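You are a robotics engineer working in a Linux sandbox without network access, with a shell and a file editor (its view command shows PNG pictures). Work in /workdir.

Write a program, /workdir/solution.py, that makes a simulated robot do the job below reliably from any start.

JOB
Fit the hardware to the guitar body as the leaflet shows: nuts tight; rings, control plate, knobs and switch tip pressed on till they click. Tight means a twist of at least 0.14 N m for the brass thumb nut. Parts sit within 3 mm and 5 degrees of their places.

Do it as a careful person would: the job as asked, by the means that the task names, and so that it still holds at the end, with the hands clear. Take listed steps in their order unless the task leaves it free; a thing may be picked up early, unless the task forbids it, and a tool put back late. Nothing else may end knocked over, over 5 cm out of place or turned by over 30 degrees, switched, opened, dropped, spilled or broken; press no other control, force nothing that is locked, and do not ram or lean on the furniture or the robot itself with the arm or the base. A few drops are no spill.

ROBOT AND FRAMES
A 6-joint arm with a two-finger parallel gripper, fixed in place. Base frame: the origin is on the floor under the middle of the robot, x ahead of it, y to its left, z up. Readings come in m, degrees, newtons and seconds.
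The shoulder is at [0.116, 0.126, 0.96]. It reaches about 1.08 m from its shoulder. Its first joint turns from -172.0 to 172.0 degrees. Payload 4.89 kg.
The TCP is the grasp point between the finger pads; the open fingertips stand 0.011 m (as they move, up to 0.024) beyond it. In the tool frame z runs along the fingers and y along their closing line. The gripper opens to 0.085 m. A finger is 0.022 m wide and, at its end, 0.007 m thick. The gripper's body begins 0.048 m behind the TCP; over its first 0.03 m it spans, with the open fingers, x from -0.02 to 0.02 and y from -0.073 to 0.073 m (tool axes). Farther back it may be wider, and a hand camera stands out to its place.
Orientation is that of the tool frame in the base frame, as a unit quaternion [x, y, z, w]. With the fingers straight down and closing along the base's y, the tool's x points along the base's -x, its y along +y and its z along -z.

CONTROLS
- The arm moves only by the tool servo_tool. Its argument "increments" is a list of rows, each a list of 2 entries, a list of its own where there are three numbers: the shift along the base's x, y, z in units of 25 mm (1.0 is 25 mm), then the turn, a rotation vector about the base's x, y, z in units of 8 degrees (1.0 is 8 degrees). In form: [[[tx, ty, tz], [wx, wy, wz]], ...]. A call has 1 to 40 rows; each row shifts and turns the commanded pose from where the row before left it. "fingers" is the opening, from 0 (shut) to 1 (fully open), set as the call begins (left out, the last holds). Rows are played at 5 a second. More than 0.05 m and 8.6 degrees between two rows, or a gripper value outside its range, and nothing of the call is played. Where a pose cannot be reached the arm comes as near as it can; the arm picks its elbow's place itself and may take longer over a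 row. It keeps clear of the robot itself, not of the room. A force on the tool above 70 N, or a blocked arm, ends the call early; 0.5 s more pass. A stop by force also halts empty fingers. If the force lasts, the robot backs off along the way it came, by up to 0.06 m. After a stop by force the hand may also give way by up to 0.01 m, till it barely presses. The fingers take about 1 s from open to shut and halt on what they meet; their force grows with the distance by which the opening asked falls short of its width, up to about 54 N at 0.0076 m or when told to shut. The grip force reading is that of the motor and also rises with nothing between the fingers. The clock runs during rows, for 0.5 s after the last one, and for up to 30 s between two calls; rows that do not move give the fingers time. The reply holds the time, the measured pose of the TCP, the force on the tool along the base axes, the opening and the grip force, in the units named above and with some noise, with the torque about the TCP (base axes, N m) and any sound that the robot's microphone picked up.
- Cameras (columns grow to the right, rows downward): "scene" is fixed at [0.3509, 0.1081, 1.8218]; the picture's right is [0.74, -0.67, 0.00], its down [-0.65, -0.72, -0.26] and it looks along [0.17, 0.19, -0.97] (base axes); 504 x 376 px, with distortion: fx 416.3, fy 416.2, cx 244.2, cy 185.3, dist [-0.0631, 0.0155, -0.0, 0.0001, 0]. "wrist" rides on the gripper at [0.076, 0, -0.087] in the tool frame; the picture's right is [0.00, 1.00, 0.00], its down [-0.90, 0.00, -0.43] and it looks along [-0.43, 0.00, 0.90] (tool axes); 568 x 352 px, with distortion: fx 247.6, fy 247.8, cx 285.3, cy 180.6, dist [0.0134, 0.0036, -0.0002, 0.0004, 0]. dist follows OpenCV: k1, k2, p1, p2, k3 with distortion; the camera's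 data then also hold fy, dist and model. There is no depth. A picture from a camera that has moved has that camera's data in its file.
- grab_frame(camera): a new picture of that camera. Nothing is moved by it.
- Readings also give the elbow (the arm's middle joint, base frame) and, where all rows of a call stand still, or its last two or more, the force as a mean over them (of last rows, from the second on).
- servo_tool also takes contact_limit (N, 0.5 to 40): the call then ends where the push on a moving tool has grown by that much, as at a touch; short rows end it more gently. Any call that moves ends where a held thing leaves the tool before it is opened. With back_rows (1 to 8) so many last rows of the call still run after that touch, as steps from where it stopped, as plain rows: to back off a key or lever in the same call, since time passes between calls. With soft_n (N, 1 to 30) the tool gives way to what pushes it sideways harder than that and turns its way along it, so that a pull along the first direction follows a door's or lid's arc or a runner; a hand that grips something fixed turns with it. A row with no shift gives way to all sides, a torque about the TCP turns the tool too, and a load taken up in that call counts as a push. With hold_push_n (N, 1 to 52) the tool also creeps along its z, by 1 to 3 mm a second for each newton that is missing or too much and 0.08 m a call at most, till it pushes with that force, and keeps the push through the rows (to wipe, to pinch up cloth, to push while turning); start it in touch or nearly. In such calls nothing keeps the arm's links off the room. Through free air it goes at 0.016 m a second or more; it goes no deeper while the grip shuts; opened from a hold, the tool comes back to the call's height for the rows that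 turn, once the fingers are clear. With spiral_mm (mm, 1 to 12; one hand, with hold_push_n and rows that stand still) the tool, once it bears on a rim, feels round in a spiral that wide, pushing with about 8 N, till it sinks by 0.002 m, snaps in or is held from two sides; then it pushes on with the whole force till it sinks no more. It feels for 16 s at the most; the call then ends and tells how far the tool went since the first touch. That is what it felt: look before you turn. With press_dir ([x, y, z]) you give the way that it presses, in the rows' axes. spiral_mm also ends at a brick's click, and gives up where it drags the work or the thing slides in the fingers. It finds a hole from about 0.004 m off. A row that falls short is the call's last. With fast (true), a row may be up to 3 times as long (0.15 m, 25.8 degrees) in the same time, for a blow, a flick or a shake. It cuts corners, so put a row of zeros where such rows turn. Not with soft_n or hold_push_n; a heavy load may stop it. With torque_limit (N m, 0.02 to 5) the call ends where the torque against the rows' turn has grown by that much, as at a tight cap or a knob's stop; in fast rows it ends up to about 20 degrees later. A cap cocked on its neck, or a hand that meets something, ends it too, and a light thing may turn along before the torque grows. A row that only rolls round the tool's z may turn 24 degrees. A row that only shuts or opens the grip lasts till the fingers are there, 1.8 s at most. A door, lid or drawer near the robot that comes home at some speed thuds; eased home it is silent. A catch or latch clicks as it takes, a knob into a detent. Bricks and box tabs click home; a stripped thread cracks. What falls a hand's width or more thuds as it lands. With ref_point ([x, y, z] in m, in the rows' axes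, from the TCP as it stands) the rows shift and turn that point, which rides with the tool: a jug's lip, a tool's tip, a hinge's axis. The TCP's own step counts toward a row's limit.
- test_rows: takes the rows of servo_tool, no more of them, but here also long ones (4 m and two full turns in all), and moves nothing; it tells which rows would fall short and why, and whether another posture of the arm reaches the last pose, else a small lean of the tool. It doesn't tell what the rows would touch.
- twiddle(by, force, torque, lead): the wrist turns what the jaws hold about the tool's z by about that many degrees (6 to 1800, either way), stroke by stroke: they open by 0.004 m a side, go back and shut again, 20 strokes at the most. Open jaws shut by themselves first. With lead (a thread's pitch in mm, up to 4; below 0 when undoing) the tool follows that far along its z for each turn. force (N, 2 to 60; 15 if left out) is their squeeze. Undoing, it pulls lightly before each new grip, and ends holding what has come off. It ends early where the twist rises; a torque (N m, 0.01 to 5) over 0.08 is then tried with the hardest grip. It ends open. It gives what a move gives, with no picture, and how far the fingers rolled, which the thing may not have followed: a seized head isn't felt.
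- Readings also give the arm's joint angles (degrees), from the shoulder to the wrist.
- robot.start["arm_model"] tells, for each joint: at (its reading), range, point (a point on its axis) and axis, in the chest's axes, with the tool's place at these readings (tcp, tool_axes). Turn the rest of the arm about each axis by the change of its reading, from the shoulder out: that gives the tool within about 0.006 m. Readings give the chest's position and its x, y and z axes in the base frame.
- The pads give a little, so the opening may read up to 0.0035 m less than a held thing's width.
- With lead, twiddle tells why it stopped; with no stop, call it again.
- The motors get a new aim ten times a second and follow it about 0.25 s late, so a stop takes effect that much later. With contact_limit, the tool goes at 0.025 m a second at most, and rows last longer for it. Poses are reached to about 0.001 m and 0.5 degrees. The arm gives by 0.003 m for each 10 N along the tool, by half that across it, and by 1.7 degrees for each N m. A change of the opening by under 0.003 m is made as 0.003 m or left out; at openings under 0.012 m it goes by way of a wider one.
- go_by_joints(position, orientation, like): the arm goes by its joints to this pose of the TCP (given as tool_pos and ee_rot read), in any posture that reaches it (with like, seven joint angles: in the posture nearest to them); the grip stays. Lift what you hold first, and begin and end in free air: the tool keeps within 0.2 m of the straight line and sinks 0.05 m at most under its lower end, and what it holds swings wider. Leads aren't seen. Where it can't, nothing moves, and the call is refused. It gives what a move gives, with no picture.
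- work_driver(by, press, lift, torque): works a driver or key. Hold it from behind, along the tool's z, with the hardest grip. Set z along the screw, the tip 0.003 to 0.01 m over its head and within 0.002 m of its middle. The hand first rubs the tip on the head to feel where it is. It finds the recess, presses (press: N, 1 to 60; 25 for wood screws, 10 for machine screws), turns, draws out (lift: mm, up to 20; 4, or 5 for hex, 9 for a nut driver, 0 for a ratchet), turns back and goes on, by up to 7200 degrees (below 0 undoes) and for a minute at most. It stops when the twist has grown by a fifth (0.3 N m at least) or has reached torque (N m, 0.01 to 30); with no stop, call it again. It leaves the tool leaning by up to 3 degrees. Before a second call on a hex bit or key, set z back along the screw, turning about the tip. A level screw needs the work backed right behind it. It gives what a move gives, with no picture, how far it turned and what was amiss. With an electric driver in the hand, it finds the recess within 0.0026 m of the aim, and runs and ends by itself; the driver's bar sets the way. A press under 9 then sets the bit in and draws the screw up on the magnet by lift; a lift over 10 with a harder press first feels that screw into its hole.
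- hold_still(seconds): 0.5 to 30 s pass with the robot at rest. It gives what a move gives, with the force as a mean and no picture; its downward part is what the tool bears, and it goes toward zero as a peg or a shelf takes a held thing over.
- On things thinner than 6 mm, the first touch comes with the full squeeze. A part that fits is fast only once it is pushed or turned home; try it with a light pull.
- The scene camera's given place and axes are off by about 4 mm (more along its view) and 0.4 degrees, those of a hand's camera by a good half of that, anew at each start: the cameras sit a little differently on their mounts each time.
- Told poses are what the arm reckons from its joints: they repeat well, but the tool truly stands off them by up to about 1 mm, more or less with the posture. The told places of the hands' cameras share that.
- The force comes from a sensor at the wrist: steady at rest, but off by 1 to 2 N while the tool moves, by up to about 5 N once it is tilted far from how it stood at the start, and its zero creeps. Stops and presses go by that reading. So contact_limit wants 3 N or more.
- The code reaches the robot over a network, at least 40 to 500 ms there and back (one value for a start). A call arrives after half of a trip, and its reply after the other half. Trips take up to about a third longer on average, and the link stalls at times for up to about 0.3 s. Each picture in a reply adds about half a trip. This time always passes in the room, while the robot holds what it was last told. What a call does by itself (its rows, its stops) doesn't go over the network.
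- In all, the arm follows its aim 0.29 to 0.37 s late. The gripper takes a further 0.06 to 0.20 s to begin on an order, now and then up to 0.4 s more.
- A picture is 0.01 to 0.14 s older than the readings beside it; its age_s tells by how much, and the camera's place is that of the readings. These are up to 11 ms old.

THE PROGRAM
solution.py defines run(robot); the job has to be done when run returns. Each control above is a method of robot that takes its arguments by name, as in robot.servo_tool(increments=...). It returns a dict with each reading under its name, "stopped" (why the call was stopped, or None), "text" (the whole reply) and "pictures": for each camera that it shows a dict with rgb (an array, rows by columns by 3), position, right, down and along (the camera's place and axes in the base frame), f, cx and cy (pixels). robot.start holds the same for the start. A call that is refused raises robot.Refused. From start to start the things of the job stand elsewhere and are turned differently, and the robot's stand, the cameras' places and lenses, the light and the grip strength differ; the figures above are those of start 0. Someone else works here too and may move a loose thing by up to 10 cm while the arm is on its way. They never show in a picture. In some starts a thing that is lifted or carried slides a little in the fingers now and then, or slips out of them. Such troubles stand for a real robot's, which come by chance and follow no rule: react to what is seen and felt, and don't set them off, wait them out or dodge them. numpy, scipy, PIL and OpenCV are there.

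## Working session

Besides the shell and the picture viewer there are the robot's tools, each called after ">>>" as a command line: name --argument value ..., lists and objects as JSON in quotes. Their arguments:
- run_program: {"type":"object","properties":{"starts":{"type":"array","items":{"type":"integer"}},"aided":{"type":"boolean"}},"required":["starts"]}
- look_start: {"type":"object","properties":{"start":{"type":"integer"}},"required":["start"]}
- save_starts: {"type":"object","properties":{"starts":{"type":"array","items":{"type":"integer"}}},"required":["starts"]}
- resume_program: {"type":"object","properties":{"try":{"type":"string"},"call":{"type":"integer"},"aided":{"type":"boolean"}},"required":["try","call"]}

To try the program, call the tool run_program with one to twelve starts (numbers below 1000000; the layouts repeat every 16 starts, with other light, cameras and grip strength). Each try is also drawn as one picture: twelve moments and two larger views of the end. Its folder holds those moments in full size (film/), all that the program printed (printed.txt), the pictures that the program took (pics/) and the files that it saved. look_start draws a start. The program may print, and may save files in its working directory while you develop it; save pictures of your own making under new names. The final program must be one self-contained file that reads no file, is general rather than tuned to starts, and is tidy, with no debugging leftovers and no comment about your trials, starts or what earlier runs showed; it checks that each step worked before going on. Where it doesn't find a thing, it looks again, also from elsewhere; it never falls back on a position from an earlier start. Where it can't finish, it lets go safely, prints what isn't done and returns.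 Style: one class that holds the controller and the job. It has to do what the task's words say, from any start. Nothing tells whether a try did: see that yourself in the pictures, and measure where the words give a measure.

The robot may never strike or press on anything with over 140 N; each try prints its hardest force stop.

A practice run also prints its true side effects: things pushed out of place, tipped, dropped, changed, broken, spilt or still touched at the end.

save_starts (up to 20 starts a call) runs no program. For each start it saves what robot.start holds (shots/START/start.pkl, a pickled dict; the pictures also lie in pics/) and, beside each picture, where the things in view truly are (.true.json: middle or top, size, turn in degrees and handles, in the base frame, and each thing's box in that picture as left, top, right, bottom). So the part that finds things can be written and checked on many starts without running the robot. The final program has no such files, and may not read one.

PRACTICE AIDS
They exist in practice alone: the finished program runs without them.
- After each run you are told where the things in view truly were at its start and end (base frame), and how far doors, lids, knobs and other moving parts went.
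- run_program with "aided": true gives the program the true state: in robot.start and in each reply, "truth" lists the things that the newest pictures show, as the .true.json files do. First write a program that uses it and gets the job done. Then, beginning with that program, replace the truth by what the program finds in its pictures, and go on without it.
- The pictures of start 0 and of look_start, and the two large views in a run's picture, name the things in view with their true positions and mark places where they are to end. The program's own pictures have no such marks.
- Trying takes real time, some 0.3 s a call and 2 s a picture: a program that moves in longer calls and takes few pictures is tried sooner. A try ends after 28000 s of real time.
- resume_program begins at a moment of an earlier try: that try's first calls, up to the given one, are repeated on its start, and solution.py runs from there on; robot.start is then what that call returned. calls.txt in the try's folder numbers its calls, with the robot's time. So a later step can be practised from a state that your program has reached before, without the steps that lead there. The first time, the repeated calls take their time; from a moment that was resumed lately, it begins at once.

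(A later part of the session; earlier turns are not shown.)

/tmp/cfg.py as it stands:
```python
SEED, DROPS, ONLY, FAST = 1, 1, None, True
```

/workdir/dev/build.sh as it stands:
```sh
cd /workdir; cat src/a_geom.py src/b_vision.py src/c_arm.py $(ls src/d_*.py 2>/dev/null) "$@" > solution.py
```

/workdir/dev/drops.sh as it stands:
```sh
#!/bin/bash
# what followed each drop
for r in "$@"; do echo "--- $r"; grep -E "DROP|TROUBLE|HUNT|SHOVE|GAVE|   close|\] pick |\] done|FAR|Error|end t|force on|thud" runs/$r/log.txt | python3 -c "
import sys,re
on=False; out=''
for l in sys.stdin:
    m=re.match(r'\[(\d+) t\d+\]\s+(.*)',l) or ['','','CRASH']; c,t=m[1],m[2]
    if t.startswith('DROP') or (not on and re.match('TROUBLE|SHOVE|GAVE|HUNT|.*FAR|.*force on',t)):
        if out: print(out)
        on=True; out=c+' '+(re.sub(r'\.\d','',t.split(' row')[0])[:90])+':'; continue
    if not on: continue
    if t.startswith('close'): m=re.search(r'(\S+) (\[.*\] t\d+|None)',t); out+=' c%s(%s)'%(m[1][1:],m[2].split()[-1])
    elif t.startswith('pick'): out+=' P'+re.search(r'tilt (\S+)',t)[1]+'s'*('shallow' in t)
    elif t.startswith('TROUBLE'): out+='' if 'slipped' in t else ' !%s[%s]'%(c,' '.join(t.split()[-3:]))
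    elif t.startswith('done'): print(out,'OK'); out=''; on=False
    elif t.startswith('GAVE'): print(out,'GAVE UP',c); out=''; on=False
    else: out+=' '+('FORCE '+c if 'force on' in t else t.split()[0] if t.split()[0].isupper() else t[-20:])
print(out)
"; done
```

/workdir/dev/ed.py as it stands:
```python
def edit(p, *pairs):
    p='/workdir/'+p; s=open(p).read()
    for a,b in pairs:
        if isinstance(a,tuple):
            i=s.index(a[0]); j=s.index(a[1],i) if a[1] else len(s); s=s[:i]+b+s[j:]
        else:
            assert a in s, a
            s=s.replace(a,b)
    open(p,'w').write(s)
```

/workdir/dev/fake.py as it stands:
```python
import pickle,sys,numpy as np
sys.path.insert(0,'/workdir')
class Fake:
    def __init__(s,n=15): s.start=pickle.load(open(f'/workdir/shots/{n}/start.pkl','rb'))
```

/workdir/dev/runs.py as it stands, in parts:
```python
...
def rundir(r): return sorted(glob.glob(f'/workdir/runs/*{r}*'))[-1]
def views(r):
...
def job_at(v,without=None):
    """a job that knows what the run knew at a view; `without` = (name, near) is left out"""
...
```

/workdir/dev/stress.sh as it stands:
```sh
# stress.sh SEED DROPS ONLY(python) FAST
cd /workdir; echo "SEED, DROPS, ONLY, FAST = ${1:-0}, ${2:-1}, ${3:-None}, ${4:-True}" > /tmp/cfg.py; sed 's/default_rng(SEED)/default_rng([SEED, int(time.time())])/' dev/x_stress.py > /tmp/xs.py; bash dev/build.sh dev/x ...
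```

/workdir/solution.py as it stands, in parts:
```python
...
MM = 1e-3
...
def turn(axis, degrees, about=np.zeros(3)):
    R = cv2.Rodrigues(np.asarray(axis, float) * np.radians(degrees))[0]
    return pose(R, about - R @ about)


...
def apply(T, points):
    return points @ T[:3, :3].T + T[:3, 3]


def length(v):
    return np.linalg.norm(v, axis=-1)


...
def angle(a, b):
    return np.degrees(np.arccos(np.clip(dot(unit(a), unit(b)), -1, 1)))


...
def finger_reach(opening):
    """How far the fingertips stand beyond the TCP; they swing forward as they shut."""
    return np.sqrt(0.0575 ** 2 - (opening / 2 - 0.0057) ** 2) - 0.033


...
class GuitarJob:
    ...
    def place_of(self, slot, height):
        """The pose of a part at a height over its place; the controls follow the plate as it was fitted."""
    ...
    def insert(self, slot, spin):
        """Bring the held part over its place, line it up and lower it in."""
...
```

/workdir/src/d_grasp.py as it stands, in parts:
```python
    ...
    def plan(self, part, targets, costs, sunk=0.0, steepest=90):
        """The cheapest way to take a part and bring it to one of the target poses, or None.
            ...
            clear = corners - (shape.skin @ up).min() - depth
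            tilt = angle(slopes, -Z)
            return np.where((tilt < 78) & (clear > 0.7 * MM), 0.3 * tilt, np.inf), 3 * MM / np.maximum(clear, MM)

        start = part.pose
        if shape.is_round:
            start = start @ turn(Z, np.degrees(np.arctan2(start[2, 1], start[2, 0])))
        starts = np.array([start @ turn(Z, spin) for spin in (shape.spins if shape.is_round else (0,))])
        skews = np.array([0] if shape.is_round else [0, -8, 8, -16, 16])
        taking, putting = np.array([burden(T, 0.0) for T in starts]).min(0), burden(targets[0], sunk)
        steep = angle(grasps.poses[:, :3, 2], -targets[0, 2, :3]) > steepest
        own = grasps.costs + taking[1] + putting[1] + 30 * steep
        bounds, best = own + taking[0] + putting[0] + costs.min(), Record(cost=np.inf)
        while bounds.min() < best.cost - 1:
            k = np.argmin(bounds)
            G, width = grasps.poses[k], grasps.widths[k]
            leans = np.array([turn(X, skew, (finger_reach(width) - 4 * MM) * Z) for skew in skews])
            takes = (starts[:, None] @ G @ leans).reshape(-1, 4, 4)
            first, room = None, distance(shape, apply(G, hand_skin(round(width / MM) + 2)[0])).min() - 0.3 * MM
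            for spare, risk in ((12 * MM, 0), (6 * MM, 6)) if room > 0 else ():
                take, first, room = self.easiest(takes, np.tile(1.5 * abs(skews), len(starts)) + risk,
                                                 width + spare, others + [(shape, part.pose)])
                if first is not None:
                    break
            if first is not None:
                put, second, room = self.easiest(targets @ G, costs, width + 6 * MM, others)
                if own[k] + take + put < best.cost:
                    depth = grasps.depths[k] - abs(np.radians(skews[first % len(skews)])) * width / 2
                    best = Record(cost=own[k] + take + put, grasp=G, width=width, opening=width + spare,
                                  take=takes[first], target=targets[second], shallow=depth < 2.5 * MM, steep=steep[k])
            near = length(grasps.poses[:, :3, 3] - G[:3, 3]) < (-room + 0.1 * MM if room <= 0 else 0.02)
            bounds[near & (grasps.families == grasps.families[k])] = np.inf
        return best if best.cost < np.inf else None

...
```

```bash
cd /workdir && bash dev/stress.sh 7 1 '("nut","knob","switch tip","bridge")' False
```

```text
(no output)
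```

>>> run_program --starts '[43,36]'

```text
start 43: the program ran to its end; ended at 1905 s after 693 calls; force stops 0; side effects: none; picture: runs/041_start43/film.png
truly, at the start (base frame, m): guitar body middle [0.685, 0.452, 0.773], turned -45.0 degrees; maple pickup middle [0.935, 0.3, 0.762], turned 110.0 degrees; walnut pickup middle [1.002, 0.206, 0.76], turned -67.0 degrees; bridge middle [0.472, 0.74, 0.756], turned -45.0 degrees; tailpiece middle [0.539, 0.6, 0.746], turned 143.0 degrees; pickup ring middle [0.835, 0.206, 0.753], turned -38.0 degrees; pickup ring middle [0.901, 0.148, 0.753], turned -66.0 degrees; brass thumb nut middle [0.502, 0.632, 0.755], turned 0.0 degrees; brass thumb nut middle [0.509, 0.837, 0.746], turned -4.0 degrees; control plate middle [0.435, 0.64, 0.764], turned -45.0 degrees; wooden knob middle [0.393, 0.544, 0.757], turned -121.0 degrees; wooden knob middle [0.406, 0.742, 0.748], turned -158.0 degrees; switch tip middle [0.558, 0.683, 0.755], turned -19.0 degrees
truly, at the end (base frame, m): guitar body middle [0.682, 0.451, 0.773], turned -47.0 degrees; maple pickup middle [0.727, 0.406, 0.781], turned 133.0 degrees; walnut pickup middle [0.677, 0.459, 0.781], turned 133.0 degrees; bridge middle [0.641, 0.497, 0.791], turned -47.0 degrees; tailpiece middle [0.607, 0.532, 0.788], turned 134.0 degrees; pickup ring middle [0.676, 0.459, 0.785], turned 133.0 degrees; pickup ring middle [0.727, 0.406, 0.785], turned -47.0 degrees; brass thumb nut middle [0.578, 0.504, 0.8], turned -14.0 degrees; control plate middle [0.568, 0.434, 0.784], turned -47.0 degrees; wooden knob middle [0.543, 0.46, 0.793], turned -155.0 degrees; wooden knob middle [0.568, 0.434, 0.793], turned -131.0 degrees; switch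 tip middle [0.593, 0.408, 0.794], turned 52.0 degrees; hardware board middle [0.453, 0.658, 0.744], turned -45.0 degrees; guitar leaflet middle [0.888, 0.656, 0.873], turned -44.0 degrees
[291] SHOVE bridge [0.603, 0.554, 0.787] t0
[693] end t1905 cpu 268

start 36: the program ran to its end; ended at 5156 s after 1651 calls; force stops 0; side effects: gtr knob1 on the floor; picture: runs/041_start36/film.png
truly, at the start (base frame, m): guitar body middle [0.562, 0.471, 0.773], turned -47.0 degrees; maple pickup middle [0.774, 0.301, 0.762], turned -45.0 degrees; walnut pickup middle [0.862, 0.2, 0.76], turned -144.0 degrees; bridge middle [0.284, 0.751, 0.755], turned -12.0 degrees; tailpiece middle [0.359, 0.706, 0.755], turned -45.0 degrees; pickup ring middle [0.664, 0.223, 0.753], turned 27.0 degrees; pickup ring middle [0.787, 0.165, 0.753], turned 47.0 degrees; brass thumb nut middle [0.369, 0.583, 0.749], turned -140.0 degrees; brass thumb nut middle [0.454, 0.757, 0.746], turned 41.0 degrees; control plate middle [0.293, 0.64, 0.764], turned -45.0 degrees; wooden knob middle [0.192, 0.595, 0.757], turned 83.0 degrees; wooden knob middle [0.155, 0.647, 0.749], turned -132.0 degrees; switch tip middle [0.319, 0.534, 0.746], turned 104.0 degrees; pickup board middle [0.75, 0.219, 0.744], turned -45.0 degrees
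truly, at the end (base frame, m): guitar body middle [0.562, 0.471, 0.773], turned -47.0 degrees; maple pickup middle [0.607, 0.425, 0.781], turned -47.0 degrees; walnut pickup middle [0.556, 0.479, 0.781], turned 133.0 degrees; bridge middle [0.52, 0.517, 0.791], turned -46.0 degrees; tailpiece middle [0.488, 0.552, 0.788], turned -48.0 degrees; pickup ring middle [0.556, 0.479, 0.785], turned 133.0 degrees; pickup ring middle [0.606, 0.425, 0.785], turned 133.0 degrees; brass thumb nut middle [0.458, 0.524, 0.8], turned 141.0 degrees; brass thumb nut middle [0.518, 0.58, 0.8], turned -2.0 degrees; control plate middle [0.447, 0.454, 0.784], turned -47.0 degrees; wooden knob middle [0.423, 0.481, 0.793], turned 83.0 degrees; yellow plug middle [1.052, 0.322, 0.751], turned 45.0 degrees; yellow plug middle [1.08, 0.35, 0.751], turned 45.0 degrees; pickup board middle [0.75, 0.219, 0.744], turned -45.0 degrees; green plug middle [1.107, 0.377, 0.751], turned 45.0 degrees; yellow patch lead middle [0.99, 0.411, 0.748]
[264] SHOVE bridge [0.473, 0.566, 0.787] t0
[1650] GAVE UP knob
[1651] end t5156 cpu 926
```

```bash
cd /workdir; bash dev/drops.sh 041_start43 041_start36; grep -h "fingers rolled" runs/041_*/log.txt | cut -c1-170
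```

```text
--- 041_start43
237 DROP bridge [-135, 10, 45]: !249[in its place] c.53(t0) c.61(t0) P16/0s !268[on the bridge] c.66(t0) P16/0s !285[on the bridge] c.64(t0) SHOVE c.66(t0) P15/15 OK
334 DROP nut [-255, -8, 7]: HUNT c.57(t0) P0/0 OK
401 DROP nut [-400, 136, 1]: HUNT c.51(t0) P15/15 OK
515 DROP switch tip [4, -67, 52]: HUNT c.68(t90) P65/25 OK
580 DROP knob [-266, -146, 35]: HUNT c.53(t0) P0/0 OK
644 DROP knob [-177, -64, 35]: HUNT c.49(t0) P0/0 OK

--- 041_start36
229 DROP bridge [-132, -3, 43]: !241[in its place] c.60(t0) c.64(t0) P16/0s !258[on the bridge] c.60(t0) SHOVE c.62(t0) P16/0s !283[on the bridge] c.62(t0) P21/20 OK
326 DROP nut [-221, -66, 35]: HUNT c.37(t89) P15/75 c.87(t0) P0/0 OK
419 DROP nut [-283, 114, -21]: HUNT c.55(t0) P0/0 OK
529 TROUBLE the fingers did not close on the switch tip: c.52(t90) P18/10s
547 DROP switch tip [-247, -127, 22]: HUNT c.63(t89) P15/75 c.79(t0) P0/0 OK
632 DROP knob [-300, -170, 35]: HUNT c.76(t0) P0/0 OK
698 DROP knob [-169, -120, 48]:  F [-0.1, -2.4, 1.4] HUNT c.13(t42) HUNT HUNT c.06(t0) !835[was not found] HUNT HUNT c.06(t0) HUNT c.06(t0) !922[was not found] HUNT c.06(t0) HUNT c.06(t90) HUNT c.06(t0) !1006[was not found] HUNT HUNT c.06(t0) HUNT c.06(t0) !1100[was not found] HUNT c.06(t0) HUNT HUNT c.07(t179) !1244[was not found] HUNT c.06(t0) HUNT HUNT !1406[was not found] HUNT c.06(t0) HUNT c.08(t0) HUNT !1505[was not found] HUNT c.13(t97) HUNT HUNT !1648[was not found] GAVE UP 1650

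[395 t1100]    reply None {'fingers rolled': 1080.0, 'strokes': 7} tcp [-109.4, -41.7, 43.6] w29.4 F [-1.5, 0.0, 0.6]
[396 t1162]    reply None {'fingers rolled': 900.0, 'strokes': 6} tcp [-109.4, -41.3, 42.7] w29.4 F [-1.5, -0.5, 0.6]
[397 t1188]    reply the twist at the wrist rose to the torque asked for {'fingers rolled': 127.0, 'strokes': 3} tcp [-109.4, -41.7, 41.8] w29.4 F [-2.0, -0.2, 0.3]
[398 t1201]    reply the twist at the wrist rose to the torque asked for {'fingers rolled': 0.0, 'strokes': 2} tcp [-109.4, -41.7, 41.8] w28.5 F [-1.4, -0.6, 0.5]
[399 t1213]    reply the twist at the wrist rose to the torque asked for {'fingers rolled': 0.0, 'strokes': 2} tcp [-109.4, -41.7, 41.7] w28.5 F [-1.3, -0.3, 0.2]
[465 t1410]    reply None {'fingers rolled': 1080.0, 'strokes': 7} tcp [-110.4, 40.4, 44.5] w29.4 F [-1.3, -0.6, 0.0]
[466 t1473]    reply None {'fingers rolled': 900.0, 'strokes': 6} tcp [-110.1, 40.0, 42.0] w30.1 F [-1.4, -0.7, 0.4]
[467 t1499]    reply the twist at the wrist rose to the torque asked for {'fingers rolled': 132.0, 'strokes': 3} tcp [-109.9, 40.4, 41.5] w28.5 F [-1.4, -0.8, 0.3]
[468 t1512]    reply the twist at the wrist rose to the torque asked for {'fingers rolled': 0.0, 'strokes': 2} tcp [-109.9, 40.4, 41.6] w28.5 F [-1.4, -0.7, 0.1]
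[469 t1524]    reply the twist at the wrist rose to the torque asked for {'fingers rolled': 0.0, 'strokes': 2} tcp [-109.9, 40.4, 41.6] w28.5 F [-1.7, -0.6, 0.4]
[374 t982]    reply None {'fingers rolled': 1090.0, 'strokes': 7} tcp [-109.7, -41.9, 44.0] w28.5 F [-0.3, 0.7, -0.4]
[375 t1044]    reply None {'fingers rolled': 900.0, 'strokes': 6} tcp [-109.8, -41.0, 41.9] w28.5 F [0.0, 0.2, -0.1]
[376 t1070]    reply the twist at the wrist rose to the torque asked for {'fingers rolled': 141.0, 'strokes': 3} tcp [-109.7, -41.4, 41.6] w28.5 F [0.1, 0.3, -0.6]
[377 t1083]    reply the twist at the wrist rose to the torque asked for {'fingers rolled': 0.0, 'strokes': 2} tcp [-109.7, -41.5, 41.5] w28.5 F [-0.2, 0.8, -0.3]
[378 t1096]    reply the twist at the wrist rose to the torque asked for {'fingers rolled': 0.0, 'strokes': 2} tcp [-109.8, -41.5, 41.4] w28.5 F [0.1, 0.5, -0.4]
[449 t1301]    reply None {'fingers rolled': 1090.0, 'strokes': 7} tcp [-110.6, 41.1, 44.4] w29.5 F [-0.7, 0.6, -0.3]
[450 t1363]    reply None {'fingers rolled': 900.0, 'strokes': 6} tcp [-110.6, 40.9, 43.1] w29.5 F [-0.2, 0.5, -0.3]
[451 t1389]    reply the twist at the wrist rose to the torque asked for {'fingers rolled': 140.0, 'strokes': 3} tcp [-111.3, 41.1, 43.0] w29.5 F [-0.5, 0.4, -0.3]
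[452 t1403]    reply the twist at the wrist rose to the torque asked for {'fingers rolled': 20.0, 'strokes': 2} tcp [-111.1, 41.4, 42.9] w30.4 F [-0.7, 0.8, 0.2]
[453 t1422]    reply the twist at the wrist rose to the torque asked for {'fingers rolled': 0.0, 'strokes': 2} tcp [-110.9, 40.9, 42.8] w28.5 F [-0.6, 0.8, -0.5]
```

```bash
cd /workdir
awk -F'[][ ]' '$2>=249 && $2<=318' runs/041_start43/log.txt | grep -v "guitar \[" | cut -c1-200; echo; awk -F'[][ ]' '$2>=241 && $2<=300' runs/041_start36/log.txt | grep -v "guitar \[" | cut -c1-200; grep "inspect nut" runs/041_start43/log.txt; cat dev/runs.py | head -50
```

```text
[249 t575] inspect bridge False 0.04 [-1.0, 0.7, 3.8, -0.6, 0.2, -0.2]
[249 t575] TROUBLE the bridge is not in its place
[251 t579] ==== fill bridge
[255 t588]    close bridge 0.53 [0.599, 0.557, 0.787] t0 2
[259 t600]    close bridge 0.61 [0.599, 0.557, 0.786] t0 2
[259 t600] pick bridge [0.599, 0.557, 0.786] t0 c81 w14+12 tilt 16/0 tip [0.0, 0.0, 9.5] shallow
[264 t640]    lower [-140.8, 10.8, 63.2] -> [-140.0, 10.6, 34.4] free F [0.2, -0.3, -0.2]
[265 t643]    lower [-140.0, 10.6, 34.4] -> [-140.4, 10.6, 32.8] touch F [0.7, -0.1, 0.8]
[268 t648]    reply stopped in row 4: the held thing left the tool; the commanded pose is now the measured one {} tcp [-140.8, 10.7, 36.2] w5.6 F [0.3, -0.0, 1.2]
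[268 t648]    picked w5.6 edges [0.77, 0.78] moved [0.2, 0.1, 0.0] off 
[268 t648] TROUBLE the fingers did not close on the bridge
[270 t652] ==== fill bridge
[274 t659]    close bridge 0.66 [0.6, 0.556, 0.787] t0 2
[274 t659] pick bridge [0.6, 0.556, 0.787] t0 c91 w14+12 tilt 16/0 tip [0.0, -21.9, 9.5] shallow
[279 t698]    lower [-138.8, -10.9, 64.0] -> [-138.7, -11.2, 34.7] free F [0.0, -0.3, 0.3]
[280 t700]    lower [-138.7, -11.2, 34.7] -> [-138.9, -11.0, 32.4] free F [0.4, 0.5, 2.6]
[285 t708]    reply stopped in row 4: the held thing left the tool; the commanded pose is now the measured one {} tcp [-140.1, -11.0, 35.8] w5.9 F [-0.0, 0.4, 1.6]
[285 t708]    picked w5.9 edges [0.76, 0.75] moved [0.2, 0.1, 0.0] off 
[285 t708] TROUBLE the fingers did not close on the bridge
[287 t712] ==== fill bridge
[291 t719]    close bridge 0.64 [0.603, 0.554, 0.787] t0 2
[291 t719] SHOVE bridge [0.603, 0.554, 0.787] t0
[293 t757]    lower [-134.9, -43.7, 54.6] -> [-135.1, -43.7, 29.2] free F [-0.2, 0.3, 3.1]
[294 t759]    lower [-135.1, -43.7, 29.2] -> [-140.6, -22.6, 29.1] touch F [0.3, 1.3, 3.3]
[295 t761] staged  cpu 37
[295 t761] ==== fill bridge
[299 t768]    close bridge 0.66 [0.616, 0.573, 0.787] t0 2
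[299 t768] pick bridge [0.616, 0.573, 0.787] t0 c48 w14+12 tilt 15/15 tip [0.0, -30.3, 5.6] 
[303 t789]    lower [-134.6, 70.4, 59.1] -> [-135.1, 69.5, 32.0] free F [-0.5, 0.2, -0.1]
[307 t795]    picked w13.9 edges [0.78, 0.74] moved [0.2, 0.0, -0.0] off [-0.6, 0.0, 0.1, 0.0, 0.3, 0.0]
[307 t795] insert bridge
[309 t798]    inhand [-0.0, 0.1, -0.0] [-0.0, -0.1, 0.2] [0.73, 0.72, 0.72, 0.52, 0.48, 0.67, 0.6, 0.6, 0.45, 0.47, 0.35] w13.9 d [0.6, -0.5, 0.1] 
[311 t800]    inhand [-0.0, 0.0, -0.1] [-0.0, -0.1, 0.1] [0.72, 0.72, 0.7, 0.52, 0.48, 0.66, 0.6, 0.58, 0.45, 0.45, 0.36] w13.9 d [0.4, -0.5, 0.3] 
[314 t808]    lower [0.1, 0.0, 20.4, -0.6, -0.5] -> [-0.0, -0.0, 4.9, -0.6, -0.5] touch F [-0.0, 0.2, 1.1]

[241 t560] inspect bridge False 0.04 [-0.2, -0.1, 3.8, 0.3, 0.3, 0.9]
[241 t560] TROUBLE the bridge is not in its place
[243 t565] ==== fill bridge
[247 t574]    close bridge 0.60 [0.471, 0.567, 0.787] t0 2
[251 t588]    close bridge 0.64 [0.47, 0.567, 0.787] t0 2
[251 t588] pick bridge [0.47, 0.567, 0.787] t0 c87 w14+12 tilt 16/0 tip [0.0, 21.9, 9.5] shallow
[255 t627]    lower [-139.7, 17.3, 63.0] -> [-139.1, 17.3, 34.3] free F [0.0, 0.2, -0.1]
[256 t630]    lower [-139.1, 17.3, 34.3] -> [-139.1, 17.6, 32.5] touch F [-0.1, 0.3, 0.9]
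[258 t634]    reply stopped in row 4: the held thing left the tool; the commanded pose is now the measured one {} tcp [-140.1, 17.7, 35.8] w7.0 F [0.1, -1.5, 2.4]
[258 t634]    picked w7.0 edges [0.62, 0.76] moved [0.5, 0.0, 0.0] off 
[258 t634] TROUBLE the fingers did not close on the bridge
[260 t638] ==== fill bridge
[264 t646]    close bridge 0.60 [0.473, 0.566, 0.787] t0 2
[264 t646] SHOVE bridge [0.473, 0.566, 0.787] t0
[266 t682]    lower [-137.6, 52.3, 53.9] -> [-137.7, 52.1, 28.7] free F [-0.6, -1.0, 3.8]
[267 t685]    lower [-137.7, 52.1, 28.7] -> [-141.3, 28.1, 28.7] touch F [-0.2, -0.3, 0.7]
[268 t686] staged  cpu 38
[268 t686] ==== fill bridge
[272 t695]    close bridge 0.62 [0.452, 0.552, 0.787] t0 2
[272 t695] pick bridge [0.452, 0.552, 0.787] t0 c79 w14+12 tilt 16/0 tip [0.0, 7.3, 9.5] shallow
[276 t734]    lower [-139.1, -21.0, 62.6] -> [-139.1, -21.2, 35.0] free F [-0.1, -0.2, -0.5]
[277 t737]    lower [-139.1, -21.2, 35.0] -> [-139.4, -21.2, 32.4] free F [-0.7, -0.6, 3.5]
[283 t747]    picked w9.9 edges [0.63, 0.69] moved [0.4, -0.4, 0.0] off 
[283 t747] TROUBLE the fingers did not close on the bridge
[285 t751] ==== fill bridge
[289 t759]    close bridge 0.62 [0.453, 0.55, 0.787] t0 2
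[289 t759] pick bridge [0.453, 0.55, 0.787] t0 c82 w14+12 tilt 21/20 tip [0.0, -32.3, 9.0] 
[293 t785]    lower [-131.1, -68.6, 61.6] -> [-129.8, -68.3, 33.6] free F [-0.2, -0.5, 0.1]
[297 t792]    picked w14.4 edges [0.7, 0.68] moved [0.4, 0.1, 0.0] off [-0.6, 0.0, -1.1, 0.0, -0.3, -0.0]
[297 t792] insert bridge
[299 t795]    inhand [-0.4, 0.5, 0.0] [0.0, -0.1, 0.1] [0.35, 0.22, 0.21, 0.22, 0.25, 0.29, 0.34, 0.26, 0.35, 0.24, 0.39] w14.4 d [-0.6, 0.1, 0.0] 
[369 t909] inspect nut True 0.62 [-0.1, -0.0, 19.6, 0.0, -0.9, -0.0]
[384 t1108] inspect nut True 0.61 [0.4, -0.3, 14.2, 0.4, -1.4, -0.0]
[442 t1224] inspect nut True 0.57 [-0.4, 0.1, 19.6, 0.6, -1.0, -0.0]
[459 t1433] inspect nut True 0.56 [-0.4, 0.1, 13.5, 0.4, -0.7, -0.0]
import sys,pickle,glob,os; sys.path[:0]=['/workdir/dev','/workdir']
from lib import *
from solution import *
ALL=dict(SHAPES,guitar=GUITAR,mat=MAT,leaflet=LEAFLET)
def rundir(r): return sorted(glob.glob(f'/workdir/runs/*{r}*'))[-1]
def views(r):
    d=rundir(r); out={e['call']:e for e in pickle.load(open(d+'/views.pkl','rb'))}
    class D(dict):
        def __missing__(s,k):
            e=out[k]; told,f,m,lens=e['cam']
            p=dict(rgb=cv2.imdecode(e['jpg'],1),right=told[:3,0],down=told[:3,1],along=told[:3,2],position=told[:3,3],f=f[0],fy=f[1],cx=m[0],cy=m[1],dist=lens)
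            v=make_view(p); v.pose=e['pose']; v.table=e['tone']; v.hand=[(bulk(hand_solids(e['opening'])),e['tool'])]
            v.e=e; v.p=p; v.things=[(ALL[n],T) for n,T in e['things'] if T is not None]; s[k]=v; return v
    D.calls=sorted(out); D.info=out; return D()
def show(v,centre,items=(),size=70,scale=5,gain=1.0,text=None,others=()):
    u=project(v,np.array(centre)[None])[0]; M=np.array([[scale,0,size*scale/2-u[0]*scale],[0,scale,size*scale/2-u[1]*scale]])
    im=cv2.warpAffine(v.p['rgb'],M,(int(size*scale),int(size*scale)),flags=cv2.INTER_CUBIC); im=np.ascontiguousarray(np.clip(im[...,::-1]*gain,0,255).astype(np.uint8))
    for S,T in items:
        for q in outline_in(v,S,T,others)[1]: cv2.circle(im,tuple(np.round(M@[*q,1]).astype(int)),1,(0,255,0),-1)
    if text is not None: cv2.putText(im,str(text),(3,14),0,.5,(0,255,255),1)
    return im
def thing(v,name,near=None):
    c=[T for n,T in v.e['things'] if n==name]
    return c[0] if near is None else min(c,key=lambda T:length(T[:3,3]-near))

from fake import Fake
def job_at(v,without=None):
    """a job that knows what the run knew at a view; `without` = (name, near) is left out"""
    job=GuitarJob(Fake()); job.tone=v.e['tone']; job.mats=[]
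    skip=thing(v,*without) if without and any(n==without[0] for n,_ in v.e['things']) else None
    for n,T in v.e['things']:
        if n=='guitar': job.guitar=T; job.table=T[2,3]-.04
        elif n=='mat': job.mats.append((MAT,T))
        elif n=='leaflet': job.stand_leaflet(T)
        elif T is not skip: [p for p in job.parts if p.name==n and p.pose is None][0].pose=T
    return job
def locates(r):
    """groups of calls that belong to one close look: (name, centre, calls)"""
    import re
    V=views(r); out=[]
    for l in open(rundir(r)+'/log.txt'):
        m=re.match(r"\[(\d+) t\d+\]    cand ([a-z ]+) \['(\S+) \[([^\]]*)\] t(\d+)",l)
        if m:
            c=int(m[1]); calls=[]
            while c in V.info and 'locate' in V.info[c]['why'][-3:] and 'hunt' not in V.info[c]['why'] and len(calls)<3: calls.insert(0,c); c-=2
            if calls: out.append((m[2],np.array(eval(m[4])),calls,float(m[3]),int(m[5])))
    return V,out
```

```bash
cd /workdir && cp -r src dev/src_041 && python3 - <<'E'
import sys; sys.path.insert(0,'dev')
from ed import edit
edit('src/d_grasp.py',
('''        skews = np.array([0] if shape.is_round else [0, -8, 8, -16, 16])
''',''''''),
('''            leans = np.array([turn(X, skew, (finger_reach(width) - 4 * MM) * Z) for skew in skews])
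''','''            skews = np.array([0] if shape.is_round else [0, -8, 8, -16, 16])
            depths = grasps.depths[k] - abs(np.radians(skews)) * width / 2
            skews, depths = (values[(skews == 0) | (depths > MM)] for values in (skews, depths))
            leans = np.array([turn(X, skew, (finger_reach(width) - 4 * MM) * Z) for skew in skews])
'''.replace('''            skews, depths = (values[(skews == 0) | (depths > MM)] for values in (skews, depths))
''','''            holds = (skews == 0) | (depths > MM)
            skews, depths = skews[holds], depths[holds]
''')),
('''                    depth = grasps.depths[k] - abs(np.radians(skews[first % len(skews)])) * width / 2
                    best = Record(cost=own[k] + take + put, grasp=G, width=width, opening=width + spare,
                                  take=takes[first], target=targets[second], shallow=depth < 2.5 * MM, steep=steep[k])
''','''                    best = Record(cost=own[k] + take + put, grasp=G, width=width, opening=width + spare,
                                  take=takes[first], target=targets[second], steep=steep[k],
                                  shallow=depths[first % len(skews)] < 2.5 * MM)
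'''))
E
bash dev/build.sh; sed -n 1,56p src/d_grasp.py; awk 'length>120' solution.py
cat > dev/t10.py <<'E'
import sys,time; sys.path.insert(0,'/workdir/dev')
from runs import *
import re
# replay the planner at every pick of these runs
for r in sys.argv[1:]:
    V=views(r)
    for l in open(rundir(r)+'/log.txt'):
        m=re.match(r"\[(\d+) t\d+\] pick (\w+ ?\w*) \[([^\]]*)\] t(\d+) (c\S+ w\S+ tilt \S+)",l)
        if not m: continue
        c=min(k for k in V.calls if k>int(m[1])); v=V[c]; job=job_at(v); at=np.array(eval(m[3]))
        part=min((p for p in job.parts if p.pose is not None),key=lambda p:length(apply(p.pose,p.shape.centre)-at))
        if part.shape.is_round: continue
        slot=[s for s in job.slots if s.name==part.name][0]; place=job.place_of(slot,slot.rest)
        t=time.time(); targets=np.array([place@turn(Z,s) for s in part.shape.spins])
        p=job.plan(part,targets,np.zeros(len(targets)),-slot.rest,40)
        print(r,m[1],part.name,m[5],'shallow'*('shallow' in l),'->',p and "c%.0f w%.0f tilt %.0f/%.0f %s"%(p.cost,p.width*1e3,angle(p.take[:3,2],-Z),angle((p.target@p.grasp)[:3,2],-Z),'shallow'*int(p.shallow)),'%.0fs'%(time.time()-t))
E
timeout 500 python3 dev/t10.py 041_start43 038_start24 038_start22
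```

```text
    # ---- planning a grasp

    def plan(self, part, targets, costs, sunk=0.0, steepest=90):
        """The cheapest way to take a part and bring it to one of the target poses, or None.

        All targets have the same side up, and lie `sunk` below the surface around them.
        A hand that leans by more than `steepest` degrees at the target is a last resort.
        """
        shape, others = part.shape, self.things(but=part)
        if part.name not in self.grasps:
            self.grasps[part.name] = grasp_table(shape)
        grasps = self.grasps[part.name]

        def burden(T, depth):
            up, slopes = T[2, :3], T[2, :3] @ grasps.poses[:, :3, :3]
            tips = grasps.poses[:, :3, 3] @ up + finger_reach(grasps.widths) * slopes[:, 2]
            corners = tips - 0.012 * abs(slopes[:, 0]) - (grasps.widths / 2 + 11 * MM) * abs(slopes[:, 1])
            clear = corners - (shape.skin @ up).min() - depth
            tilt = angle(slopes, -Z)
            return np.where((tilt < 78) & (clear > 0.7 * MM), 0.3 * tilt, np.inf), 3 * MM / np.maximum(clear, MM)

        start = part.pose
        if shape.is_round:
            start = start @ turn(Z, np.degrees(np.arctan2(start[2, 1], start[2, 0])))
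        starts = np.array([start @ turn(Z, spin) for spin in (shape.spins if shape.is_round else (0,))])
        taking, putting = np.array([burden(T, 0.0) for T in starts]).min(0), burden(targets[0], sunk)
        steep = angle(grasps.poses[:, :3, 2], -targets[0, 2, :3]) > steepest
        own = grasps.costs + taking[1] + putting[1] + 30 * steep
        bounds, best = own + taking[0] + putting[0] + costs.min(), Record(cost=np.inf)
        while bounds.min() < best.cost - 1:
            k = np.argmin(bounds)
            G, width = grasps.poses[k], grasps.widths[k]
            skews = np.array([0] if shape.is_round else [0, -8, 8, -16, 16])
            depths = grasps.depths[k] - abs(np.radians(skews)) * width / 2
            holds = (skews == 0) | (depths > MM)
            skews, depths = skews[holds], depths[holds]
            leans = np.array([turn(X, skew, (finger_reach(width) - 4 * MM) * Z) for skew in skews])
            takes = (starts[:, None] @ G @ leans).reshape(-1, 4, 4)
            first, room = None, distance(shape, apply(G, hand_skin(round(width / MM) + 2)[0])).min() - 0.3 * MM
            for spare, risk in ((12 * MM, 0), (6 * MM, 6)) if room > 0 else ():
                take, first, room = self.easiest(takes, np.tile(1.5 * abs(skews), len(starts)) + risk,
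                                                 width + spare, others + [(shape, part.pose)])
                if first is not None:
                    break
            if first is not None:
                put, second, room = self.easiest(targets @ G, costs, width + 6 * MM, others)
                if own[k] + take + put < best.cost:
                    best = Record(cost=own[k] + take + put, grasp=G, width=width, opening=width + spare,
                                  take=takes[first], target=targets[second], steep=steep[k],
                                  shallow=depths[first % len(skews)] < 2.5 * MM)
            near = length(grasps.poses[:, :3, 3] - G[:3, 3]) < (-room + 0.1 * MM if room <= 0 else 0.02)
            bounds[near & (grasps.families == grasps.families[k])] = np.inf
        return best if best.cost < np.inf else None

    def free_places(self, part, rest):
041_start43 34 walnut pickup c53 w36+12 tilt 22/25  -> c53 w36 tilt 22/25  3s
041_start43 66 maple pickup c30 w70+12 tilt 8/0  -> c30 w70 tilt 8/0  1s
041_start43 109 ring c14 w48+12 tilt 0/0  -> c14 w48 tilt 0/0  1s
041_start43 154 ring c13 w48+12 tilt 0/0  -> c13 w48 tilt 0/0  1s
041_start43 195 tailpiece c32 w18+6 tilt 8/0  -> c32 w18 tilt 8/0  2s
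041_start43 227 bridge c9 w14+12 tilt 0/0  -> c9 w14 tilt 0/0  1s
041_start43 259 bridge c81 w14+12 tilt 16/0 shallow -> None 17s
041_start43 274 bridge c91 w14+12 tilt 16/0 shallow -> None 13s
041_start43 299 bridge c48 w14+12 tilt 15/15  -> c48 w14 tilt 15/15  7s
041_start43 463 control plate c9 w30+12 tilt 0/0  -> c9 w30 tilt 0/0  1s
038_start24 51 walnut pickup c90 w70+12 tilt 30/35  -> c91 w70 tilt 30/35  5s
038_start24 83 maple pickup c39 w36+12 tilt 15/15  -> c39 w36 tilt 15/15  2s
038_start24 115 ring c14 w48+12 tilt 0/0  -> c14 w48 tilt 0/0  1s
038_start24 164 ring c14 w48+12 tilt 0/0  -> c14 w48 tilt 0/0  1s
038_start24 211 tailpiece c10 w18+12 tilt 0/0  -> c10 w18 tilt 0/0  1s
038_start24 241 bridge c67 w11+12 tilt 0/50  -> None 1s
038_start24 261 bridge c11 w14+12 tilt 2/0  -> c11 w14 tilt 2/0  1s
038_start24 386 control plate c9 w30+12 tilt 0/0  -> c9 w30 tilt 0/0  1s
038_start22 34 walnut pickup c45 w36+12 tilt 25/25  -> c45 w36 tilt 25/25  2s
038_start22 67 maple pickup c32 w70+12 tilt 10/10  -> c32 w70 tilt 10/10  1s
038_start22 93 ring c13 w48+12 tilt 0/0  -> c13 w48 tilt 0/0  1s
038_start22 137 ring c16 w48+12 tilt 0/0  -> c16 w48 tilt 0/0  1s
038_start22 176 tailpiece c10 w18+12 tilt 0/0  -> c10 w18 tilt 0/0  1s
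038_start22 205 bridge c64 w11+12 tilt 0/50  -> None 1s
038_start22 230 bridge c9 w14+12 tilt 0/0  -> c9 w14 tilt 0/0  1s
038_start22 357 control plate c9 w30+12 tilt 0/0  -> c9 w30 tilt 0/0  1s
```

```bash
cd /workdir && bash dev/build.sh && python3 -c "import solution" && grep -nE "Debug|pickle|open\(|truth|import time" solution.py; md5sum solution.py
```

```text
ca49d2536bc799d6ee4f9a603052f99d  solution.py
```

>>> run_program --starts '[200,201,202,203,204,205]'

```text
start 200: the program ran to its end; ended at 97 s after 41 calls; force stops 0; side effects: none; picture: runs/042_start200/film.png
truly, at the start (base frame, m): guitar body middle [0.721, 0.488, 0.773], turned -45.0 degrees; maple pickup middle [0.951, 0.336, 0.762], turned -45.0 degrees; walnut pickup middle [1.066, 0.264, 0.76], turned -171.0 degrees; bridge middle [0.359, 0.71, 0.747], turned 114.0 degrees; tailpiece middle [0.523, 0.7, 0.755], turned 40.0 degrees; pickup ring middle [0.859, 0.244, 0.753], turned -45.0 degrees; pickup ring middle [0.916, 0.188, 0.753], turned -45.0 degrees; brass thumb nut middle [0.529, 0.605, 0.746], turned -22.0 degrees; brass thumb nut middle [0.503, 0.84, 0.746], turned -84.0 degrees; control plate middle [0.47, 0.675, 0.764], turned -45.0 degrees; wooden knob middle [0.393, 0.586, 0.748], turned -131.0 degrees; wooden knob middle [0.536, 0.774, 0.757], turned -123.0 degrees; switch tip middle [0.376, 0.648, 0.755], turned -103.0 degrees; hardware board middle [0.488, 0.693, 0.744], turned -45.0 degrees
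truly, at the end (base frame, m): guitar body middle [0.721, 0.488, 0.773], turned -45.0 degrees; maple pickup middle [0.951, 0.336, 0.762], turned -45.0 degrees; walnut pickup middle [1.066, 0.264, 0.76], turned -171.0 degrees; bridge middle [0.359, 0.71, 0.747], turned 114.0 degrees; tailpiece middle [0.523, 0.7, 0.755], turned 40.0 degrees; pickup ring middle [0.859, 0.244, 0.753], turned -45.0 degrees; pickup ring middle [0.916, 0.188, 0.753], turned -45.0 degrees; brass thumb nut middle [0.529, 0.605, 0.746], turned -22.0 degrees; brass thumb nut middle [0.503, 0.84, 0.746], turned -84.0 degrees; control plate middle [0.47, 0.675, 0.764], turned -45.0 degrees; wooden knob middle [0.393, 0.586, 0.748], turned -131.0 degrees; wooden knob middle [0.536, 0.774, 0.757], turned -123.0 degrees; switch tip middle [0.376, 0.648, 0.755], turned -103.0 degrees; hardware board middle [0.488, 0.693, 0.744], turned -45.0 degrees; guitar leaflet middle [0.929, 0.7, 0.873], turned -47.0 degrees; pickup board middle [0.926, 0.255, 0.744], turned -45.0 degrees
Trouble: the guitar body does not fit its pictures
Trouble: the guitar body does not fit its pictures
Not done: walnut pickup, maple pickup, ring, ring, tailpiece, bridge, nut, nut, control plate, switch tip, knob, knob

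start 201: the program ran to its end; ended at 1756 s after 624 calls; force stops 0; side effects: none; picture: runs/042_start201/film.png
truly, at the start (base frame, m): guitar body middle [0.615, 0.523, 0.773], turned -45.0 degrees; maple pickup middle [0.828, 0.391, 0.762], turned -42.0 degrees; walnut pickup middle [0.981, 0.32, 0.753], turned 156.0 degrees; bridge middle [0.392, 0.838, 0.756], turned -127.0 degrees; tailpiece middle [0.43, 0.776, 0.755], turned -45.0 degrees; pickup ring middle [0.741, 0.295, 0.753], turned -42.0 degrees; pickup ring middle [0.801, 0.241, 0.753], turned -42.0 degrees; brass thumb nut middle [0.476, 0.675, 0.746], turned 46.0 degrees; brass thumb nut middle [0.535, 0.771, 0.748], turned -20.0 degrees; control plate middle [0.364, 0.711, 0.764], turned -45.0 degrees; wooden knob middle [0.284, 0.764, 0.748], turned 93.0 degrees; wooden knob middle [0.364, 0.576, 0.748], turned 107.0 degrees; switch tip middle [0.342, 0.791, 0.755], turned 144.0 degrees
truly, at the end (base frame, m): guitar body middle [0.614, 0.523, 0.773], turned -45.0 degrees; maple pickup middle [0.661, 0.478, 0.781], turned -45.0 degrees; walnut pickup middle [0.608, 0.531, 0.781], turned -45.0 degrees; bridge middle [0.571, 0.567, 0.791], turned 135.0 degrees; tailpiece middle [0.537, 0.602, 0.788], turned -45.0 degrees; pickup ring middle [0.608, 0.531, 0.785], turned 135.0 degrees; pickup ring middle [0.661, 0.479, 0.785], turned 135.0 degrees; brass thumb nut middle [0.509, 0.573, 0.8], turned -32.0 degrees; brass thumb nut middle [0.567, 0.631, 0.8], turned 90.0 degrees; control plate middle [0.501, 0.503, 0.784], turned -45.0 degrees; wooden knob middle [0.501, 0.503, 0.793], turned -8.0 degrees; wooden knob middle [0.475, 0.528, 0.793], turned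 34.0 degrees; switch tip middle [0.526, 0.477, 0.794], turned -49.0 degrees; hardware board middle [0.382, 0.728, 0.744], turned -45.0 degrees; guitar leaflet middle [0.824, 0.728, 0.873], turned -48.0 degrees; pickup board middle [0.808, 0.309, 0.744], turned -42.0 degrees
Trouble: the walnut pickup was not found
All the hardware is fitted.

start 202: the program ran to its end; ended at 1685 s after 608 calls; force stops 0; side effects: none; picture: runs/042_start202/film.png
truly, at the start (base frame, m): guitar body middle [0.685, 0.453, 0.773], turned -45.0 degrees; maple pickup middle [0.928, 0.298, 0.762], turned 50.0 degrees; walnut pickup middle [0.873, 0.074, 0.762], turned -135.0 degrees; bridge middle [0.452, 0.757, 0.756], turned -99.0 degrees; tailpiece middle [0.5, 0.706, 0.755], turned -45.0 degrees; pickup ring middle [0.805, 0.218, 0.753], turned 149.0 degrees; pickup ring middle [0.921, 0.166, 0.753], turned -142.0 degrees; brass thumb nut middle [0.531, 0.596, 0.746], turned -111.0 degrees; brass thumb nut middle [0.493, 0.82, 0.749], turned -42.0 degrees; control plate middle [0.435, 0.64, 0.764], turned -45.0 degrees; wooden knob middle [0.31, 0.596, 0.748], turned -109.0 degrees; wooden knob middle [0.377, 0.572, 0.757], turned 55.0 degrees; switch tip middle [0.416, 0.531, 0.755], turned 114.0 degrees; hardware board middle [0.452, 0.658, 0.744], turned -45.0 degrees
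truly, at the end (base frame, m): guitar body middle [0.685, 0.453, 0.773], turned -45.0 degrees; maple pickup middle [0.731, 0.409, 0.781], turned -45.0 degrees; walnut pickup middle [0.679, 0.461, 0.781], turned 135.0 degrees; bridge middle [0.642, 0.498, 0.791], turned -45.0 degrees; tailpiece middle [0.608, 0.532, 0.788], turned -45.0 degrees; pickup ring middle [0.679, 0.461, 0.785], turned -45.0 degrees; pickup ring middle [0.731, 0.409, 0.785], turned -45.0 degrees; brass thumb nut middle [0.579, 0.502, 0.8], turned -58.0 degrees; brass thumb nut middle [0.637, 0.56, 0.8], turned -22.0 degrees; control plate middle [0.571, 0.432, 0.784], turned -45.0 degrees; wooden knob middle [0.546, 0.458, 0.793], turned -127.0 degrees; wooden knob middle [0.571, 0.432, 0.793], turned 52.0 degrees; switch tip middle [0.597, 0.407, 0.794], turned -80.0 degrees; hardware board middle [0.452, 0.658, 0.744], turned -45.0 degrees; guitar leaflet middle [0.885, 0.669, 0.873], turned -43.0 degrees
Trouble: the nut has slipped out of the fingers
All the hardware is fitted.

start 203: the program ran to its end; ended at 1536 s after 529 calls; force stops 0; side effects: none; picture: runs/042_start203/film.png
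truly, at the start (base frame, m): guitar body middle [0.685, 0.452, 0.773], turned -45.0 degrees; maple pickup middle [0.935, 0.3, 0.762], turned 110.0 degrees; walnut pickup middle [1.002, 0.206, 0.76], turned -67.0 degrees; bridge middle [0.472, 0.74, 0.756], turned -45.0 degrees; tailpiece middle [0.539, 0.6, 0.746], turned 143.0 degrees; pickup ring middle [0.835, 0.206, 0.753], turned -38.0 degrees; pickup ring middle [0.901, 0.148, 0.753], turned -66.0 degrees; brass thumb nut middle [0.502, 0.632, 0.755], turned 0.0 degrees; brass thumb nut middle [0.509, 0.837, 0.746], turned -4.0 degrees; control plate middle [0.435, 0.64, 0.764], turned -45.0 degrees; wooden knob middle [0.393, 0.544, 0.757], turned -121.0 degrees; wooden knob middle [0.406, 0.742, 0.748], turned -158.0 degrees; switch tip middle [0.558, 0.683, 0.755], turned -19.0 degrees
truly, at the end (base frame, m): guitar body middle [0.685, 0.452, 0.773], turned -45.0 degrees; maple pickup middle [0.732, 0.408, 0.781], turned 135.0 degrees; walnut pickup middle [0.679, 0.46, 0.781], turned 136.0 degrees; bridge middle [0.642, 0.497, 0.791], turned -45.0 degrees; tailpiece middle [0.608, 0.53, 0.788], turned 135.0 degrees; pickup ring middle [0.679, 0.46, 0.785], turned 135.0 degrees; pickup ring middle [0.731, 0.408, 0.785], turned -44.0 degrees; brass thumb nut middle [0.579, 0.502, 0.8], turned -33.0 degrees; brass thumb nut middle [0.637, 0.56, 0.8], turned 60.0 degrees; control plate middle [0.572, 0.432, 0.784], turned -45.0 degrees; wooden knob middle [0.546, 0.457, 0.793], turned -126.0 degrees; wooden knob middle [0.572, 0.432, 0.793], turned 98.0 degrees; switch tip middle [0.597, 0.406, 0.794], turned -85.0 degrees; hardware board middle [0.454, 0.657, 0.744], turned -45.0 degrees; guitar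 leaflet middle [0.888, 0.656, 0.873], turned -44.0 degrees
All the hardware is fitted.

start 204: the program ran to its end; ended at 1573 s after 559 calls; force stops 0; side effects: none; picture: runs/042_start204/film.png
truly, at the start (base frame, m): guitar body middle [0.578, 0.361, 0.773], turned -48.0 degrees; maple pickup middle [0.827, 0.269, 0.762], turned -147.0 degrees; walnut pickup middle [0.975, 0.191, 0.758], turned 30.0 degrees; bridge middle [0.361, 0.679, 0.756], turned -53.0 degrees; tailpiece middle [0.426, 0.632, 0.755], turned -48.0 degrees; pickup ring middle [0.772, 0.149, 0.753], turned -30.0 degrees; pickup ring middle [0.862, 0.138, 0.753], turned 139.0 degrees; brass thumb nut middle [0.396, 0.649, 0.755], turned 42.0 degrees; brass thumb nut middle [0.515, 0.682, 0.746], turned 2.0 degrees; control plate middle [0.357, 0.57, 0.764], turned -48.0 degrees; wooden knob middle [0.276, 0.594, 0.757], turned -32.0 degrees; wooden knob middle [0.306, 0.63, 0.757], turned -69.0 degrees; switch tip middle [0.343, 0.428, 0.746], turned -98.0 degrees; hardware board middle [0.376, 0.586, 0.744], turned -48.0 degrees
truly, at the end (base frame, m): guitar body middle [0.577, 0.36, 0.773], turned -48.0 degrees; maple pickup middle [0.622, 0.314, 0.781], turned 132.0 degrees; walnut pickup middle [0.572, 0.369, 0.781], turned 132.0 degrees; bridge middle [0.537, 0.407, 0.791], turned -48.0 degrees; tailpiece middle [0.503, 0.442, 0.788], turned -48.0 degrees; pickup ring middle [0.572, 0.369, 0.785], turned 133.0 degrees; pickup ring middle [0.622, 0.314, 0.785], turned -47.0 degrees; brass thumb nut middle [0.474, 0.415, 0.8], turned 11.0 degrees; brass thumb nut middle [0.535, 0.47, 0.8], turned -47.0 degrees; control plate middle [0.463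, 0.345, 0.784], turned -48.0 degrees; wooden knob middle [0.439, 0.372, 0.793], turned -57.0 degrees; wooden knob middle [0.463, 0.345, 0.793], turned -98.0 degrees; switch tip middle [0.487, 0.318, 0.794], turned -8.0 degrees; hardware board middle [0.376, 0.586, 0.744], turned -48.0 degrees; guitar leaflet middle [0.82, 0.587, 0.873], turned -40.0 degrees
All the hardware is fitted.

start 205: the program ran to its end; ended at 1370 s after 497 calls; force stops 0; side effects: none; picture: runs/042_start205/film.png
truly, at the start (base frame, m): guitar body middle [0.63, 0.397, 0.773], turned -46.0 degrees; maple pickup middle [0.88, 0.219, 0.762], turned -47.0 degrees; walnut pickup middle [0.972, 0.177, 0.761], turned 78.0 degrees; bridge middle [0.475, 0.608, 0.756], turned 33.0 degrees; tailpiece middle [0.419, 0.647, 0.755], turned -45.0 degrees; pickup ring middle [0.735, 0.153, 0.753], turned 42.0 degrees; pickup ring middle [0.81, 0.081, 0.753], turned -45.0 degrees; brass thumb nut middle [0.413, 0.488, 0.746], turned 64.0 degrees; brass thumb nut middle [0.541, 0.66, 0.746], turned -168.0 degrees; control plate middle [0.353, 0.581, 0.764], turned -45.0 degrees; wooden knob middle [0.371, 0.456, 0.748], turned 66.0 degrees; wooden knob middle [0.295, 0.47, 0.748], turned 109.0 degrees; switch tip middle [0.26, 0.53, 0.755], turned -81.0 degrees; pickup board middle [0.82, 0.148, 0.744], turned -45.0 degrees
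truly, at the end (base frame, m): guitar body middle [0.63, 0.397, 0.773], turned -45.0 degrees; maple pickup middle [0.676, 0.353, 0.781], turned -45.0 degrees; walnut pickup middle [0.624, 0.405, 0.781], turned 134.0 degrees; bridge middle [0.588, 0.443, 0.791], turned 134.0 degrees; tailpiece middle [0.554, 0.476, 0.788], turned -46.0 degrees; pickup ring middle [0.624, 0.405, 0.785], turned 135.0 degrees; pickup ring middle [0.676, 0.353, 0.785], turned 135.0 degrees; brass thumb nut middle [0.525, 0.448, 0.8], turned 31.0 degrees; brass thumb nut middle [0.583, 0.505, 0.8], turned 153.0 degrees; control plate middle [0.516, 0.378, 0.784], turned -45.0 degrees; wooden knob middle [0.516, 0.378, 0.793], turned -11.0 degrees; wooden knob middle [0.491, 0.403, 0.793], turned 95.0 degrees; switch tip middle [0.542, 0.352, 0.794], turned -127.0 degrees; hardware board middle [0.371, 0.599, 0.744], turned -45.0 degrees; guitar leaflet middle [0.817, 0.592, 0.873], turned -51.0 degrees
All the hardware is fitted.
```

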